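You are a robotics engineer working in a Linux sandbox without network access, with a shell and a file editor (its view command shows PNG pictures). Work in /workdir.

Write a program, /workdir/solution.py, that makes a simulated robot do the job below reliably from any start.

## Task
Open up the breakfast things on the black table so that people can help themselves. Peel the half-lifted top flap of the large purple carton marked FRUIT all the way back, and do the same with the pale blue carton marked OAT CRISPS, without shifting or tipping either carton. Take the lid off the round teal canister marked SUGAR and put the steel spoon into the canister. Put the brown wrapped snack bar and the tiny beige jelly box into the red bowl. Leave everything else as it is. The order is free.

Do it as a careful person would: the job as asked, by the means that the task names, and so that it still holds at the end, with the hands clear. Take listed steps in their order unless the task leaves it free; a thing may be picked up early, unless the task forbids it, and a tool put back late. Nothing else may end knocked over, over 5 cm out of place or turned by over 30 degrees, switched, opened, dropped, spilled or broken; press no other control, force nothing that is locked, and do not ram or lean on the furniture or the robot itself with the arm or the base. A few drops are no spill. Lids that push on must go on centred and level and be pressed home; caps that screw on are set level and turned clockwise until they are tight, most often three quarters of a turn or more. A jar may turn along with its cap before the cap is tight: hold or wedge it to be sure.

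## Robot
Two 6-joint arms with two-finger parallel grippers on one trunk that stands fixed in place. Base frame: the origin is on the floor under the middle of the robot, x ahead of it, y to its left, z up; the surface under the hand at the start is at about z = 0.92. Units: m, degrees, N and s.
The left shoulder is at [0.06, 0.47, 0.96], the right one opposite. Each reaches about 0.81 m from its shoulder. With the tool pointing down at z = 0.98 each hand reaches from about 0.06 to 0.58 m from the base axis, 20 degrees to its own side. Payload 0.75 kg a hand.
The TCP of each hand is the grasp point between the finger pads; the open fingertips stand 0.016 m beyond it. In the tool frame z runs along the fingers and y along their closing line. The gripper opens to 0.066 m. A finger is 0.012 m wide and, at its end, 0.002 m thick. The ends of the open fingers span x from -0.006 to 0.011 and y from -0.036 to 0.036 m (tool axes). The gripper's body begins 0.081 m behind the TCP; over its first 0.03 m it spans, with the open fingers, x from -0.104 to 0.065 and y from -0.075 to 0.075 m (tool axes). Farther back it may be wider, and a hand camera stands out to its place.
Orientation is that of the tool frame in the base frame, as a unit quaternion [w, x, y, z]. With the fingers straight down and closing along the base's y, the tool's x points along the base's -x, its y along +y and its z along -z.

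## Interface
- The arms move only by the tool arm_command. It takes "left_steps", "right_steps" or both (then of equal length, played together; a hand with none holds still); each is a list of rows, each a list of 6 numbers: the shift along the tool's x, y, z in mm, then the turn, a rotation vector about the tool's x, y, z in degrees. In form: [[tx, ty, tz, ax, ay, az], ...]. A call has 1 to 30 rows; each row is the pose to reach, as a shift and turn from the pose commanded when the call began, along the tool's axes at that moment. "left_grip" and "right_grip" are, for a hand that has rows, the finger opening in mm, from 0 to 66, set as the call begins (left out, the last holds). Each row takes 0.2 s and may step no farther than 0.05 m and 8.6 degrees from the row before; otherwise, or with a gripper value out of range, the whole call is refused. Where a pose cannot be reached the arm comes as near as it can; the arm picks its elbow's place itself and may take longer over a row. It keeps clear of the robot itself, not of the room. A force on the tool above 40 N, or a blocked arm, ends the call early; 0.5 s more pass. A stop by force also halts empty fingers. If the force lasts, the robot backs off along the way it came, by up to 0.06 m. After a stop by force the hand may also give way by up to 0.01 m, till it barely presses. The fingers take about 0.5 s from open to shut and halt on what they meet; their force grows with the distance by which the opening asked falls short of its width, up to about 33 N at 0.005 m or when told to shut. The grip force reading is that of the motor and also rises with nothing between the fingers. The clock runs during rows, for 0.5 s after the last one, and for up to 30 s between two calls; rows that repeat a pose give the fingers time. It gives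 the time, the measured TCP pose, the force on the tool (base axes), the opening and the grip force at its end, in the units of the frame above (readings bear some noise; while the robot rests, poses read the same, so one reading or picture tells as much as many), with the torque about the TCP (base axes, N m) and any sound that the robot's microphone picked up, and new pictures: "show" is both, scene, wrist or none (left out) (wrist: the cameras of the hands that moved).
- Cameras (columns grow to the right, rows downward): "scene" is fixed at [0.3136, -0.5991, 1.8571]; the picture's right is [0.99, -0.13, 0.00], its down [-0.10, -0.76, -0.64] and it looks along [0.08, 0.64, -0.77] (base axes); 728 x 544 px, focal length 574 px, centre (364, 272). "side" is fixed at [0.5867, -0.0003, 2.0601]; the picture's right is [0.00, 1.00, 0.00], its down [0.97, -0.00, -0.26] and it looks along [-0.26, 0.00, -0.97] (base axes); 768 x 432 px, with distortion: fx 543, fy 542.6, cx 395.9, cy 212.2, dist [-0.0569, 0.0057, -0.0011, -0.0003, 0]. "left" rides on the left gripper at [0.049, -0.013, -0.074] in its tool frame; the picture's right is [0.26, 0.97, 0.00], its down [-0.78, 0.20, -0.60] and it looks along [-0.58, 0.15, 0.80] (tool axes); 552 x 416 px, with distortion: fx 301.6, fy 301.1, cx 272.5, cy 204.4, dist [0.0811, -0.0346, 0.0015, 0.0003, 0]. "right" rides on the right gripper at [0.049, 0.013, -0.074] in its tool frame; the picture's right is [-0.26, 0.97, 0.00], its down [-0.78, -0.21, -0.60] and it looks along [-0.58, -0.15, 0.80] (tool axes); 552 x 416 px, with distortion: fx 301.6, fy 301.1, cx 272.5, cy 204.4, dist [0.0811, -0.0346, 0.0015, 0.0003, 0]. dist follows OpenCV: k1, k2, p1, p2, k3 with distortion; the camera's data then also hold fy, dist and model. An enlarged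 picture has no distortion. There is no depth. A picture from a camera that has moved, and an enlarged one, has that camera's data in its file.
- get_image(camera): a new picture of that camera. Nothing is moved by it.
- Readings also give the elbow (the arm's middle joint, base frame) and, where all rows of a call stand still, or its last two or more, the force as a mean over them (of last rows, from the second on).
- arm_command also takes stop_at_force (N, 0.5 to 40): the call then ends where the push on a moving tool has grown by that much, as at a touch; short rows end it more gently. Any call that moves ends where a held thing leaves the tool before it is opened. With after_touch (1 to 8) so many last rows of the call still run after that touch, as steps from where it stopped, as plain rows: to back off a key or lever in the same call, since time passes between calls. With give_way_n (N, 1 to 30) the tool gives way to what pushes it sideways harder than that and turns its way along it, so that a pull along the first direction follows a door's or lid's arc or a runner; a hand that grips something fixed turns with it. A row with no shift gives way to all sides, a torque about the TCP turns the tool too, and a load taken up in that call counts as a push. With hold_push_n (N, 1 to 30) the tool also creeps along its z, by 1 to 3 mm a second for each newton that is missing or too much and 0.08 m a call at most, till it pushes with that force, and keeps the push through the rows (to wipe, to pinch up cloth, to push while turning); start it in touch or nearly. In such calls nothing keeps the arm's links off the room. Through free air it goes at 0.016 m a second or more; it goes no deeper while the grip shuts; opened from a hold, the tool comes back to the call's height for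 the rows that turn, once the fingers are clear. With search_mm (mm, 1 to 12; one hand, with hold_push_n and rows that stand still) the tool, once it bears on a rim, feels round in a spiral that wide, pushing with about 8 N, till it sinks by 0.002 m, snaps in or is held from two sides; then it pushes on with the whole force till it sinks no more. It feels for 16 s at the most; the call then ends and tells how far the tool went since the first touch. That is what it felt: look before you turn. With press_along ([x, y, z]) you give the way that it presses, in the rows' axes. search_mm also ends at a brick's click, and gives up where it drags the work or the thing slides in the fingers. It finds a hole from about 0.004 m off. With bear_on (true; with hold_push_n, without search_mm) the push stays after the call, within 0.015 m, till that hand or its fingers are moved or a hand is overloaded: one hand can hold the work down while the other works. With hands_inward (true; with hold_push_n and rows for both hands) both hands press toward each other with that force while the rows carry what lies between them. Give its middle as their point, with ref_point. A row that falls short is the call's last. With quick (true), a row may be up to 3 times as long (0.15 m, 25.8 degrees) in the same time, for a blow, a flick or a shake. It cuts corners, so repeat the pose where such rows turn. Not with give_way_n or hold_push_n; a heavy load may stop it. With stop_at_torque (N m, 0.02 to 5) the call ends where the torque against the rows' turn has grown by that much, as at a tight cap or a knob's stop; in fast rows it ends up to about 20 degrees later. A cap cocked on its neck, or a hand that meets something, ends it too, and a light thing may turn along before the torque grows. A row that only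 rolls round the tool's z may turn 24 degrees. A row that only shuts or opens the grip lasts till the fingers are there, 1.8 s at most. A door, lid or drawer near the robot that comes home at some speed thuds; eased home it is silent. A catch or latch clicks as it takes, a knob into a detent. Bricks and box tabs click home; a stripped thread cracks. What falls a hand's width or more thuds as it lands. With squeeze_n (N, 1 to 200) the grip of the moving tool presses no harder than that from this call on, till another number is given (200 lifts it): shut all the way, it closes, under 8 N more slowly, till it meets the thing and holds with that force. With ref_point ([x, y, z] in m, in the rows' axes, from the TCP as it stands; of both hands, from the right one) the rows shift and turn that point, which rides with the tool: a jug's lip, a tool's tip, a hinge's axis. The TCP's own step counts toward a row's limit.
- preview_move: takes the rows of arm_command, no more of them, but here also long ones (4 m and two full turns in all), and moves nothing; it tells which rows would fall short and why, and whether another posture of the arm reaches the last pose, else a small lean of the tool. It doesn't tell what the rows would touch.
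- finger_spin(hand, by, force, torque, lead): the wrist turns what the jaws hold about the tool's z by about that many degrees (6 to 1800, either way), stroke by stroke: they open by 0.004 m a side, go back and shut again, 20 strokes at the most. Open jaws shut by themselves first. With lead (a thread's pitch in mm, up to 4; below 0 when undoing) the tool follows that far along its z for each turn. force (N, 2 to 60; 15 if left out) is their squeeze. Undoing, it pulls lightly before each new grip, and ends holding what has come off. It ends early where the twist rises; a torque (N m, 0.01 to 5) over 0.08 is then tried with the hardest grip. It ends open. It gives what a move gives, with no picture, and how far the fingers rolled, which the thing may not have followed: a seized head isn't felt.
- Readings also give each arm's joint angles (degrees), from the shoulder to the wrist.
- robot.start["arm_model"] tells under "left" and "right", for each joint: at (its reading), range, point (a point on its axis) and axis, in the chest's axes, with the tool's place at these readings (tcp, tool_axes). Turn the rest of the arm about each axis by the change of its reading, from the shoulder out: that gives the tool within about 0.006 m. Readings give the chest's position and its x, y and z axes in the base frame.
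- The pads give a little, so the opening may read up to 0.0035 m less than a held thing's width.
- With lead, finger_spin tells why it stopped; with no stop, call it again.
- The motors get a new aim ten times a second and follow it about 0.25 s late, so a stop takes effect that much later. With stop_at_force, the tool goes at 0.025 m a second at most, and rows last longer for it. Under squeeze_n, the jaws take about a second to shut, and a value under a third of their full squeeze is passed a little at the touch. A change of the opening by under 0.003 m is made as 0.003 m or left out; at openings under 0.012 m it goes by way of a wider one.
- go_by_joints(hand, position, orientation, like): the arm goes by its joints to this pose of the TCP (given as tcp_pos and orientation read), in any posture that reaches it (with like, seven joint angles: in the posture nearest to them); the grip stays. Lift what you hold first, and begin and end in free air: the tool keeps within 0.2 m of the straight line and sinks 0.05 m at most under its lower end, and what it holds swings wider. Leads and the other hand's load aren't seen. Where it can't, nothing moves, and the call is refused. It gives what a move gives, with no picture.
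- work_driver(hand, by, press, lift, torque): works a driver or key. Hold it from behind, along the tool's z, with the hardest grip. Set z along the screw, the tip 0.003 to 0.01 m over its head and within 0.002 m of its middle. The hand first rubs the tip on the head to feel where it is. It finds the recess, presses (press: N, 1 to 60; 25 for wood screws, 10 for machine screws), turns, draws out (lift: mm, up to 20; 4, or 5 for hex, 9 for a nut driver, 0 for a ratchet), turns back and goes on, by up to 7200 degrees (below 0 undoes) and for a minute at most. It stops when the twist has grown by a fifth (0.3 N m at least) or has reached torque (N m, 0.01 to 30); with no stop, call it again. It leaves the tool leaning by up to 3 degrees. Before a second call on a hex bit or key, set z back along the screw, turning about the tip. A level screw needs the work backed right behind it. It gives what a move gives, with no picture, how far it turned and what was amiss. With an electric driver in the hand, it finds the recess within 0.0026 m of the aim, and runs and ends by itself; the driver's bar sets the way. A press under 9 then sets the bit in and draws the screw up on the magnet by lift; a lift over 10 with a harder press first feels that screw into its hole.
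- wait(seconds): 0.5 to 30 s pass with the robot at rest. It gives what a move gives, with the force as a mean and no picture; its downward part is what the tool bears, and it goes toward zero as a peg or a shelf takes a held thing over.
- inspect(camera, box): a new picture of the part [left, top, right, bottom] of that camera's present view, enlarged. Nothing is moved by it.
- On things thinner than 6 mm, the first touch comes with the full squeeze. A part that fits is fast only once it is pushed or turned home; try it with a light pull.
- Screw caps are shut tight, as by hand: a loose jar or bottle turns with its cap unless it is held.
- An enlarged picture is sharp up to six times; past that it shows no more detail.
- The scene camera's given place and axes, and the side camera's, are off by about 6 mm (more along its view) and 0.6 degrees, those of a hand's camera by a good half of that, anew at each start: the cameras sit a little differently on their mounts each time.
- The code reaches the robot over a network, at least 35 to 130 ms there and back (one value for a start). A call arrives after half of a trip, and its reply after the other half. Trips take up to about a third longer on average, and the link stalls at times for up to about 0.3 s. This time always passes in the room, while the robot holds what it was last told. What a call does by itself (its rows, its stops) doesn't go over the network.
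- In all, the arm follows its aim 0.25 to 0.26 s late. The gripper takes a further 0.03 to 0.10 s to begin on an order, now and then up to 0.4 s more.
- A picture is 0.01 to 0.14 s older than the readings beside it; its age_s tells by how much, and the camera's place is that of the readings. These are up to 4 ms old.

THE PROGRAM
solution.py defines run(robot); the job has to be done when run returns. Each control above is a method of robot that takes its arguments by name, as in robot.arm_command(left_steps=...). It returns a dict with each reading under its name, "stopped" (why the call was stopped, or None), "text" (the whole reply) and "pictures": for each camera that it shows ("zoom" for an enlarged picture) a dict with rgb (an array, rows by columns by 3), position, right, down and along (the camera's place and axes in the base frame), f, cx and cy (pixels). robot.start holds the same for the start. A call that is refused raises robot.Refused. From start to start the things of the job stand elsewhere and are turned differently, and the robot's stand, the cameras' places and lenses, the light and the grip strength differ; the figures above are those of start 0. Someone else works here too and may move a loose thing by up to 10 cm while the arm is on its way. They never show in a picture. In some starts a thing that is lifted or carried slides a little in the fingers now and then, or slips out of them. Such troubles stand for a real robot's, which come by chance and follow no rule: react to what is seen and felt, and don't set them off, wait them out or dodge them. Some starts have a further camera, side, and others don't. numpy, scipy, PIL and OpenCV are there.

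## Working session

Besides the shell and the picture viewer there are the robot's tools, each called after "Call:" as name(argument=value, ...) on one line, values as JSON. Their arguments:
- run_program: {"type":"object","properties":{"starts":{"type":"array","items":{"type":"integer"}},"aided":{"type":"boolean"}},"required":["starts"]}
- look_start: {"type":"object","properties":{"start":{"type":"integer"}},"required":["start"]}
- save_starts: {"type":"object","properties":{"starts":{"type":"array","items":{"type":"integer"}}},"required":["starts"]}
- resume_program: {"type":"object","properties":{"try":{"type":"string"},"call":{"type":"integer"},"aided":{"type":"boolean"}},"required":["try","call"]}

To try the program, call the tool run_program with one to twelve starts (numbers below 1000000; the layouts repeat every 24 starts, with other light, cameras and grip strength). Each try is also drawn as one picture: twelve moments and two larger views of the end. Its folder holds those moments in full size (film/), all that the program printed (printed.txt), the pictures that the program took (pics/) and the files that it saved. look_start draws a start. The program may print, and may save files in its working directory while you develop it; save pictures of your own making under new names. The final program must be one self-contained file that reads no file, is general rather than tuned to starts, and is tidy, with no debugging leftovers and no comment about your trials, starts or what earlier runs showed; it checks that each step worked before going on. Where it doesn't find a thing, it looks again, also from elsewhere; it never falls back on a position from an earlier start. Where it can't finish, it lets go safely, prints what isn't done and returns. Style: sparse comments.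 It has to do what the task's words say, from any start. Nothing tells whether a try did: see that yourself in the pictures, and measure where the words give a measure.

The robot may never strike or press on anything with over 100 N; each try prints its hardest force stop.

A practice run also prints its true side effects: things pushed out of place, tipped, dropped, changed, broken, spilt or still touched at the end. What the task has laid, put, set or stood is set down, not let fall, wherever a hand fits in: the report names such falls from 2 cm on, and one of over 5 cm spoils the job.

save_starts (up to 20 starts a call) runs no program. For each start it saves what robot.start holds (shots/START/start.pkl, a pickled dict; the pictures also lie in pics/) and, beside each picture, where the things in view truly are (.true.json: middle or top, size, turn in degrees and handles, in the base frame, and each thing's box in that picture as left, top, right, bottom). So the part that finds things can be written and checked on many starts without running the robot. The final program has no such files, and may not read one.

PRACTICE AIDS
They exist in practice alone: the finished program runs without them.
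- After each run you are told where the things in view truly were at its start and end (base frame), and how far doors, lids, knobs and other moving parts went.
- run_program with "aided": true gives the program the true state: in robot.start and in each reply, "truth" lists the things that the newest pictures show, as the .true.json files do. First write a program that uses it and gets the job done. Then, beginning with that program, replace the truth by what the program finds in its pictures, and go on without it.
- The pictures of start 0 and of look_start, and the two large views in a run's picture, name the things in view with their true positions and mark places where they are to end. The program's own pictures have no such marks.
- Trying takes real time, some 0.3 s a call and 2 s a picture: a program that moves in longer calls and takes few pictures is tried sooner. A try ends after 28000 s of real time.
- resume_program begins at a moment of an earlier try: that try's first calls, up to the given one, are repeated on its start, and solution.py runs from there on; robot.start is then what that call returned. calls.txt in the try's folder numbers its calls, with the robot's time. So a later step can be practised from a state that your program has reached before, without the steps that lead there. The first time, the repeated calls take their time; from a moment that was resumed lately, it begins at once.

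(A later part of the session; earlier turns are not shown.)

```bash
cd /workdir && wc -l src/* && ls dev && ls
```

```text
  100 src/a_head.py
  115 src/b_things.py
  162 src/c_view.py
  101 src/d_find.py
   52 src/e_kinematics.py
  294 src/f_arm.py
  230 src/g_world.py
  211 src/h_plan.py
  354 src/i_job.py
 1619 total
build.py
cams16.pkl
cams17.pkl
chain.out
chain.py
cmds.py
data.py
dry.py
e1.py
e10.py
e2.py
e3.py
e4.py
e5.py
e6.py
e7.py
e8.py
e9.py
ed.py
errmodel.py
errmodel2.py
errmodel3.py
errmodel4.py
errmodel5.py
fing.py
fing2.py
flap2.py
flaplog.pkl
flaplog.py
flapopt.py
flapsim.py
ik.py
jt.py
kin.py
lagfit.py
lagfit2.py
layout.py
lib0.py
model_cams.pkl
model_params.pkl
mont.py
mounts.pkl
moves.py
obs.pkl
ov.py
play.py
pnp.py
poses.py
rec.py
rep.py
replay.py
shape.out
shape.py
shape2.py
sol.py
survey.py
t.py
t_az.py
t_cams.py
t_depth.py
t_end.py
t_fixed.py
t_flap.py
t_free.py
t_free2.py
t_gap.py
t_jelly.py
t_jit.py
t_map.py
t_margin.py
t_plan.py
t_shape.py
t_shape2.py
t_shape3.py
t_survey.py
t_tip.py
t_world.py
t_z.py
tex_left.npy
tex_right.npy
tr.py
truecam.pkl
truecam.py
truecam2.py
v1.py
v2.py
v3.py
wv.py
x_j.pkl
x_jm.pkl
x_jt.pkl
x_jtb.pkl
x_jtg.pkl
x_jtm.pkl
x_jtmr.pkl
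x_jts.pkl
x_jw.pkl
x_jwt.pkl
x_ntm.pkl
dev
pics
runs
shots
solution.py
src
start0
view
```

```bash
cd /workdir && cat src/a_head.py src/b_things.py src/c_view.py
```

```text
"""Open two cartons and the sugar canister, put the spoon in it, fill the red bowl."""
from copy import copy
from dataclasses import dataclass, replace
from itertools import product

import cv2
import numpy as np
from scipy import ndimage
from scipy.spatial.transform import Rotation

DEG = np.pi / 180
UP = np.array([0, 0, 1.0])
TABLE = 0.92
WORK_AREA = np.array([[0.24, -0.56], [0.78, 0.52]])


# ---------------------------------------------------------------- geometry

def rot(axis, angle):
    c, s = np.cos(angle), np.sin(angle)
    i, j = (axis + 1) % 3, (axis + 2) % 3
    m = np.eye(3)
    m[i, i], m[i, j], m[j, i], m[j, j] = c, -s, s, c
    return m


def turn(vector):
    return Rotation.from_rotvec(vector).as_matrix()


def turn_vector(matrix):
    return Rotation.from_matrix(matrix).as_rotvec()


def norm(v):
    return np.linalg.norm(v, axis=-1)


def wrap(angle, period=2 * np.pi):
    return (angle + period / 2) % period - period / 2


def lathe(profile, n=32):
    a = np.linspace(0, 2 * np.pi, n, endpoint=False)
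    return np.vstack([np.c_[r * np.cos(a), r * np.sin(a), np.full(n, z)] for r, z in profile])


def block(dx, dy, dz):
    return np.array(list(product((-dx / 2, dx / 2), (-dy / 2, dy / 2), (0, dz))))


def line_gap(points, corners):
    """Distance from each point to a line through these corners."""
    start, along = corners[:-1], np.diff(corners, axis=0)
    offset = points[:, None] - start
    share = np.clip((offset * along).sum(2) / (along ** 2).sum(1), 0, 1)
    return norm(offset - share[..., None] * along).min(1)


def in_work_area(pos, margin=0.0):
    return ((pos[..., :2] > WORK_AREA[0] - margin) & (pos[..., :2] < WORK_AREA[1] + margin)).all(-1)


def table_grid(cell, margin):
    (x0, y0), (x1, y1) = WORK_AREA + [[-margin], [margin]]
    y, x = np.meshgrid(np.arange(y0, y1, cell), np.arange(x0, x1, cell))
    return np.stack([x, y, np.full_like(x, TABLE)], -1)


def climb(score, start, steps, levels=5):
    """Pattern search for a maximum."""
    x, steps = np.array(start, float), np.diag(steps)
    best = score(x)
    for _ in range(levels):
        for _ in range(20):
            before = best
            for step in (*steps, *-steps):
                value = score(x + step)
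                if value > best:
                    x, best = x + step, value
            if best == before:
                break
        steps = steps / 2
    return x, best


def cheapest(options, extra):
    """Of (cost, item) pairs the item, or None, for which cost + extra(item) is least, and that sum."""
    best, total = None, np.inf
    for cost, item in sorted(options, key=lambda option: option[0]):
        if cost >= total:
            break
        cost += extra(item)
        if cost < total:
            best, total = item, cost
    return best, total


def squeeze_cost(gap, least, plenty=0.025):
    return np.inf if gap < least else max(0, plenty - gap) * 30


# ---------------------------------------------------------------- the things

CARTONS = ('fruit', 'oat')
SIZES = {'fruit': (0.053, 0.235, 0.191), 'oat': (0.049, 0.186, 0.198), 'bar': (0.125, 0.034, 0.021),
         'jelly': (0.054, 0.029, 0.050), 'spoon': (0.189, 0.039, 0.018)}
FLAP_AJAR, FLAP_OPEN = 40 * DEG, 170 * DEG
# Round things as radius against height; the spoon as height and half width along its length.
PROFILES = {'canister': np.array([(0, 0), (0.053, 0), (0.053, 0.135)]),
            'lid': np.array([(0.0555, 0), (0.0555, 0.015), (0.048, 0.0205), (0.025, 0.025), (0, 0.0265)]),
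            'bowl': np.array([(0, 0), (0.03, 0), (0.042, 0.005), (0.0585, 0.02), (0.0685, 0.04), (0.0755, 0.047), (0.0755, 0.05)])}
KNOB = np.array([(0.005, 0.032), (0.0105, 0.037), (0.0105, 0.041), (0.008, 0.044)])
LID_SEAT = 0.121
SPOON = np.array([(-0.094, 0.002, 0.0055), (-0.07, 0.003, 0.0055), (-0.026, 0.008, 0.004), (0.025, 0.016, 0.0025)])
SHAPES = {name: lathe(profile) for name, profile in PROFILES.items()}
SHAPES.update(
    knob=lathe(KNOB, 16), rim=lathe([(0.0517, 0.135)]),
    belly=lathe(PROFILES['bowl'][:-2]), lip=lathe(PROFILES['bowl'][-2:]),
    scoop=lathe([(1, 0.012), (0.5, 0.002)], 16) * [0.031, 0.0195, 1] + [0.0635, 0, 0],
    stem=np.array([(x, side * half, z) for x, z, half in SPOON for side in (-1, 1)]),
    bar=np.vstack([block(0.084, 0.024, 0.021), block(0.09, 0.034, 0.011) + UP * 0.005, block(0.125, 0.03, 0) + UP * 0.0105]))
COLOUR = {'bowl': 'red', 'canister': 'teal', 'fruit': 'purple', 'oat': 'pale blue', 'lid': 'teal',
          'bar': 'brown', 'jelly': 'beige', 'spoon': 'steel'}


@dataclass
class Thing:
    """A thing with the middle of its foot at pos. A carton's flap is hinged along its +x side."""
    name: str
    pos: np.ndarray
    yaw: float = 0.0
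    size: tuple = ()
    flap: float = FLAP_AJAR
    covered: bool = True
    with_spoon: bool = False
    inside: str = ''
    quality: float = 0.0
    seen: float = 0.0

    def world(self, points):
        return np.asarray(points) @ rot(2, self.yaw).T + self.pos

    def local(self, points):
        return (points - self.pos) @ rot(2, self.yaw)

    def shifted(self, change):
        x, y, yaw, flap = change
        return replace(self, pos=self.pos + [x, y, 0], yaw=self.yaw + yaw, flap=self.flap + flap)

    def near(self, other):
        return norm(self.pos - other.pos) < 0.012 and abs(wrap(self.yaw - other.yaw)) < 10 * DEG and self.size == other.size

    def flap_section(self):
        """Hinge, free edge and edge of the tuck tab, as x and z."""
        width, _, height = self.size
        angles = self.flap - np.array([0, 105 * DEG])
        parts = np.c_[-np.cos(angles), np.sin(angles)] * [[width], [0.0135]]
        return np.cumsum([(width / 2 - 0.0005, height), *parts], axis=0)

    def shells(self):
        """Convex pieces that together give the thing's outline."""
        if self.name in CARTONS:
            halves = self.size[1] / 2 - np.array([0.001, 0.001, 0.007])
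            flap = [(x, side * half, z) for (x, z), half in zip(self.flap_section(), halves) for side in (-1, 1)]
            return [block(*self.size), np.array(flap)]
        if self.name == 'jelly':
            return [block(*self.size)]
        if self.name == 'canister' and self.covered:
            return [SHAPES['canister'], SHAPES['lid'] + UP * LID_SEAT]
        pieces = {'bowl': ('belly', 'lip'), 'spoon': ('scoop', 'stem')}
        return [SHAPES[piece] for piece in pieces.get(self.name, [self.name])]

    def details(self, eye):
        """Outlines that show inside the thing's own from this point of its frame."""
        if self.name in CARTONS and eye[0] < -0.06:
            return [block(*self.size)[:4]]
        if self.name == 'canister':
            return [SHAPES['knob'] + UP * LID_SEAT if self.covered else SHAPES['rim']]
        return [SHAPES['knob']] * (self.name == 'lid')

    def outline(self):
        return self.world(np.vstack(self.shells()))

    def patches(self):
        """Convex patches of colour as (points, colour, weight); a weight of -1 cuts a hole."""
        colour = COLOUR[self.name]
        if self.name == 'spoon':
            return [(self.world(shell), colour, weight) for shell, weight in zip(self.shells(), (1, 2))]
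        if self.name in CARTONS and self.flap > 2 * FLAP_AJAR:
            body = self.world(block(*self.size))
            return [(body, colour, 1), (body[1::2], colour, -1)]
        patches = [(self.outline(), colour, 1)]
        if self.name == 'canister' and not self.covered:
            patches.append((self.world(SHAPES['rim']), colour, -1))
        if self.name == 'lid':
            patches.append((self.world(SHAPES['knob']), 'brown', 3))
        return patches

    def gap(self, points):
        """Distance from each point to the thing."""
        x, y, z = self.local(points).T
        if self.name in PROFILES:
            section = np.c_[np.hypot(x, y), z]
            gap = line_gap(section, PROFILES[self.name]) - 0.002
            if self.with_spoon:
                gap = np.minimum(gap, line_gap(section, np.array([(0, 0.17), (0.06, 0.17), (0.04, 0.135)])) - 0.02)
            if self.name == 'canister' and self.covered:
                gap = np.minimum(gap, replace(self, name='lid', pos=self.pos + UP * LID_SEAT).gap(points))
            return np.minimum(gap, norm(section - [0, 0.036]) - 0.011) if self.name == 'lid' else gap
        beyond = np.c_[abs(x), abs(y), z] - np.multiply(self.size, [0.5, 0.5, 1])
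        gap = norm(np.maximum(beyond, 0)) + np.minimum(beyond.max(1), 0)
        if self.name in CARTONS:
            gap = np.minimum(gap, np.hypot(line_gap(np.c_[x, z], self.flap_section()), np.maximum(beyond[:, 1], 0)))
        return gap


# ---------------------------------------------------------------- pictures

# Hue range in degrees, saturation range, and least brightness as a multiple of the table's.
COLOURS = {'purple': (245, 300, 0.17, 1, 0.4), 'pale blue': (165, 225, 0.1, 0.38, 1.1),
           'teal': (165, 200, 0.38, 1, 0.5), 'red': (-15, 11, 0.3, 1, 0.6), 'brown': (12, 42, 0.28, 1, 0.6),
           'beige': (12, 55, 0.1, 0.42, 1.5)}


class View:
    """A picture without distortion, with its camera and its colour classes."""

    def __init__(self, picture):
        self.origin = np.array(picture['position'], float)
        self.axes = np.array([picture['right'], picture['down'], picture['along']], float)
        self.focal = np.array([picture['f'], picture.get('fy', picture['f'])])
        self.centre = np.array([picture['cx'], picture['cy']])
        rgb = np.asarray(picture['rgb'], np.float32)
        self.shape = rgb.shape[:2]
        self.hidden = np.zeros(self.shape, bool)
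        if picture.get('dist') is not None:
            k = np.vstack([np.c_[np.diag(self.focal), self.centre], UP])
            maps = cv2.initUndistortRectifyMap(k, np.array(picture['dist'], float), None, k, self.shape[::-1], cv2.CV_32FC1)
            self.hidden = cv2.remap(np.ones(self.shape, np.float32), *maps, cv2.INTER_LINEAR) < 0.99
            rgb = cv2.remap(rgb, *maps, cv2.INTER_LINEAR, borderMode=cv2.BORDER_REPLICATE)
        self.rgb = cv2.GaussianBlur(rgb, (0, 0), 0.7)
        self.tone = np.sqrt(self.rgb)
        self.masks = {}

    def depth(self, points):
        return (points - self.origin) @ self.axes[2]

    def pixel_size(self, point):
        return max(norm(point - self.origin), 0.1) / self.focal[0]

    def project(self, points):
        q = (points - self.origin) @ self.axes.T
        return np.clip(q[..., :2] / np.maximum(q[..., 2:], 0.01) * self.focal + self.centre, -9000, 9000)

    def on_plane(self, pixel, z):
        ray = np.append((np.asarray(pixel) - self.centre) / self.focal, 1) @ self.axes
        return self.origin + ray * (z - self.origin[2]) / min(ray[2], -1e-3)

    def sample(self, image, pixels, outside=0):
        u, v = (np.atleast_2d(pixels[..., k]).astype(np.float32) for k in (0, 1))
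        return cv2.remap(np.asarray(image, np.float32), u, v, cv2.INTER_LINEAR, borderValue=(outside,) * 3)

    def hull(self, points):
        return cv2.convexHull(np.int32(self.project(points) * 16))[:, 0]

    def region(self, points, grow=0.0):
        """Mask of the convex hull of the points, grown by a length in metres."""
        mask = np.zeros(self.shape, np.uint8)
        if self.depth(points).max() > 0.02:
            hull = self.hull(points)
            cv2.fillConvexPoly(mask, hull, 1, shift=4)
            if grow:
                cv2.polylines(mask, [hull], True, 1, int(2 * grow / self.pixel_size(points.mean(0))) + 1, shift=4)
        return mask > 0

    def silhouette(self, thing, grow=0.0):
        return np.any([self.region(thing.world(shell), grow) for shell in thing.shells()], axis=0)

    def total(self, image, points):
        hull = self.hull(points)
        low = np.clip(hull.min(0) // 16, 0, self.shape[::-1])
        high = np.clip(hull.max(0) // 16 + 2, 0, self.shape[::-1])
        if (high <= low).any() or self.depth(points[0]) < 0.02:
            return 0.0
        mask = np.zeros((high - low)[::-1], np.uint8)
        cv2.fillConvexPoly(mask, np.int32(hull - low * 16), 1, shift=4)
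        return float((image[low[1]:high[1], low[0]:high[0]] * mask).sum())

    def hide_balls(self, centres, radii):
        mask = self.hidden.astype(np.uint8)
        for pixel, depth, radius in zip(self.project(centres), self.depth(centres), radii):
            if depth > 0.05:
                cv2.circle(mask, tuple(np.int32(pixel)), int(radius * self.focal[0] / depth), 1, -1)
        self.hidden = mask > 0

    def classify(self):
        """Balance the colours on the table top and sort the pixels into classes."""
        self.table = self.region(block(0.74, 1.1, 0) + [0.62, -0.1, TABLE])
        pixels = self.rgb[self.table & ~self.hidden]
        pixels = pixels[(np.ptp(pixels, axis=1) < 0.25 * pixels.max(1)) & (pixels.max(1) < 125)]
        grey = np.median(pixels, 0) if len(pixels) > 3000 else np.array([68, 65, 61.0])
        glare = np.clip((self.rgb.max(2, keepdims=True) - 225) / 25, 0, 1)
        gain = grey.mean() / grey * (1 - glare) + glare
        self.balanced = np.float32(self.rgb * gain / np.clip(grey.mean(), 55, 75))
        hue, sat, val = cv2.split(cv2.cvtColor(self.balanced, cv2.COLOR_RGB2HSV))
        for name, (h0, h1, s0, s1, v0) in COLOURS.items():
            self.masks[name] = ((hue - h0) % 360 < h1 - h0) & (sat > s0) & (sat <= s1) & (val > v0)
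        self.masks['beige'] |= (sat < 0.2) & (val > 2.4) & ~self.masks['pale blue']
        self.masks['bare'] = (sat * np.minimum(val, 1) < 0.13) & (val < 2.1)

    def contrast(self):
        """How far each pixel departs from its surroundings, where 1 is a clear departure."""
        if 'contrast' not in self.masks:
            shrink = min(1, (self.origin[2] - TABLE) * 1.1 / self.focal[0] / 0.0025)
            small = cv2.resize(np.uint8(np.clip(self.balanced * 60, 0, 255)), None, fx=shrink, fy=shrink, interpolation=cv2.INTER_AREA)
            around = cv2.resize(cv2.medianBlur(small, 23), self.shape[::-1]) / np.float32(60)
            change = np.log((self.balanced + 0.3) / (around + 0.3))
            light = change.mean(2)
            self.masks['contrast'] = np.maximum(light / 0.2, -light / 0.35) + norm(change - light[..., None]) / 0.12
        return self.masks['contrast']

    def evidence(self, colour):
        """Per pixel: +1 for a thing of this colour, -1 against it."""
        if colour == 'steel':
            return np.minimum(self.contrast(), 1) * 2 - 1
        weight = np.where(self.masks['bare'], -1, -0.3).astype(np.float32)
        if colour in ('purple', 'pale blue'):
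            weight[self.masks['beige'] | self.masks['brown']] = 0.3
        if colour == 'pale blue':
            weight[self.masks['purple'] | self.masks['teal']] = -0.6
        if colour == 'beige':
            weight[self.masks['red']] = -1
        weight[self.masks[colour]] = 1
        if colour == 'pale blue':
            weight[~self.table & self.masks[colour]] = 0.2
        return weight

    def edges(self, pixels, normals, reach):
        """The offset along each normal to the clearest edge nearby, and whether there is one."""
        steps = np.arange(-reach - 0.75, reach + 0.8, 0.25)
        lines = pixels[:, None] + normals[:, None] * steps[:, None]
        tangents = normals[:, None, ::-1] * [1, -1]
        profile = sum(self.sample(self.tone, lines + k * tangents) for k in (-2, 0, 2)) / 3
        slope, steps = norm(profile[:, 6:] - profile[:, :-6]), steps[3:-3]
        k = (np.minimum(slope, 1 + slope / 4) * np.exp(-0.5 * (steps / reach) ** 2)).argmax(1)
        return steps[k], (slope.max(1) > 0.3) & (abs(steps[k]) < reach)

    def contour(self, thing, hidden):
        """Points on the thing's visible outlines, as a mix of its corners, and their normals in the picture."""
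        shells = [thing.world(shell) for shell in thing.shells()]
        pieces = shells + [thing.world(detail) for detail in thing.details(thing.local(self.origin))]
        corners = np.vstack(pieces)
        mixes, normals, first = [np.zeros((0, len(corners)))], [np.zeros((0, 2))], 0
        for number, piece in enumerate(pieces):
            first += len(piece)
            if self.depth(piece).min() < 0.02:
                continue
            order = cv2.convexHull(np.float32(self.project(piece)), returnPoints=False)[:, 0] + first - len(piece)
            after = np.roll(order, -1)
            sides = self.project(corners[after]) - self.project(corners[order])
            length = np.r_[0, np.cumsum(norm(sides))]
            at = np.arange(2, length[-1], max(5, length[-1] / 200))
            k = np.searchsorted(length, at) - 1
            share = (at - length[k]) / norm(sides)[k]
            mix = np.zeros((len(at), len(corners)))
            mix[range(len(at)), order[k]], mix[range(len(at)), after[k]] = 1 - share, share
            normal = sides[k, ::-1] * [1, -1] / norm(sides)[k, None]
            covered = hidden
            if number < len(shells):
                covered = np.any([hidden] + [self.region(other) for other in shells if other is not piece], axis=0)
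            if len(at):
                pixels = self.project(mix @ corners)
                free = self.sample(covered, pixels + 3 * normal, 1)[0] + self.sample(hidden, pixels - 3 * normal, 1)[0] < 0.1
                mixes.append(mix[free])
                normals.append(normal[free])
        return np.vstack(mixes), np.vstack(normals)
```

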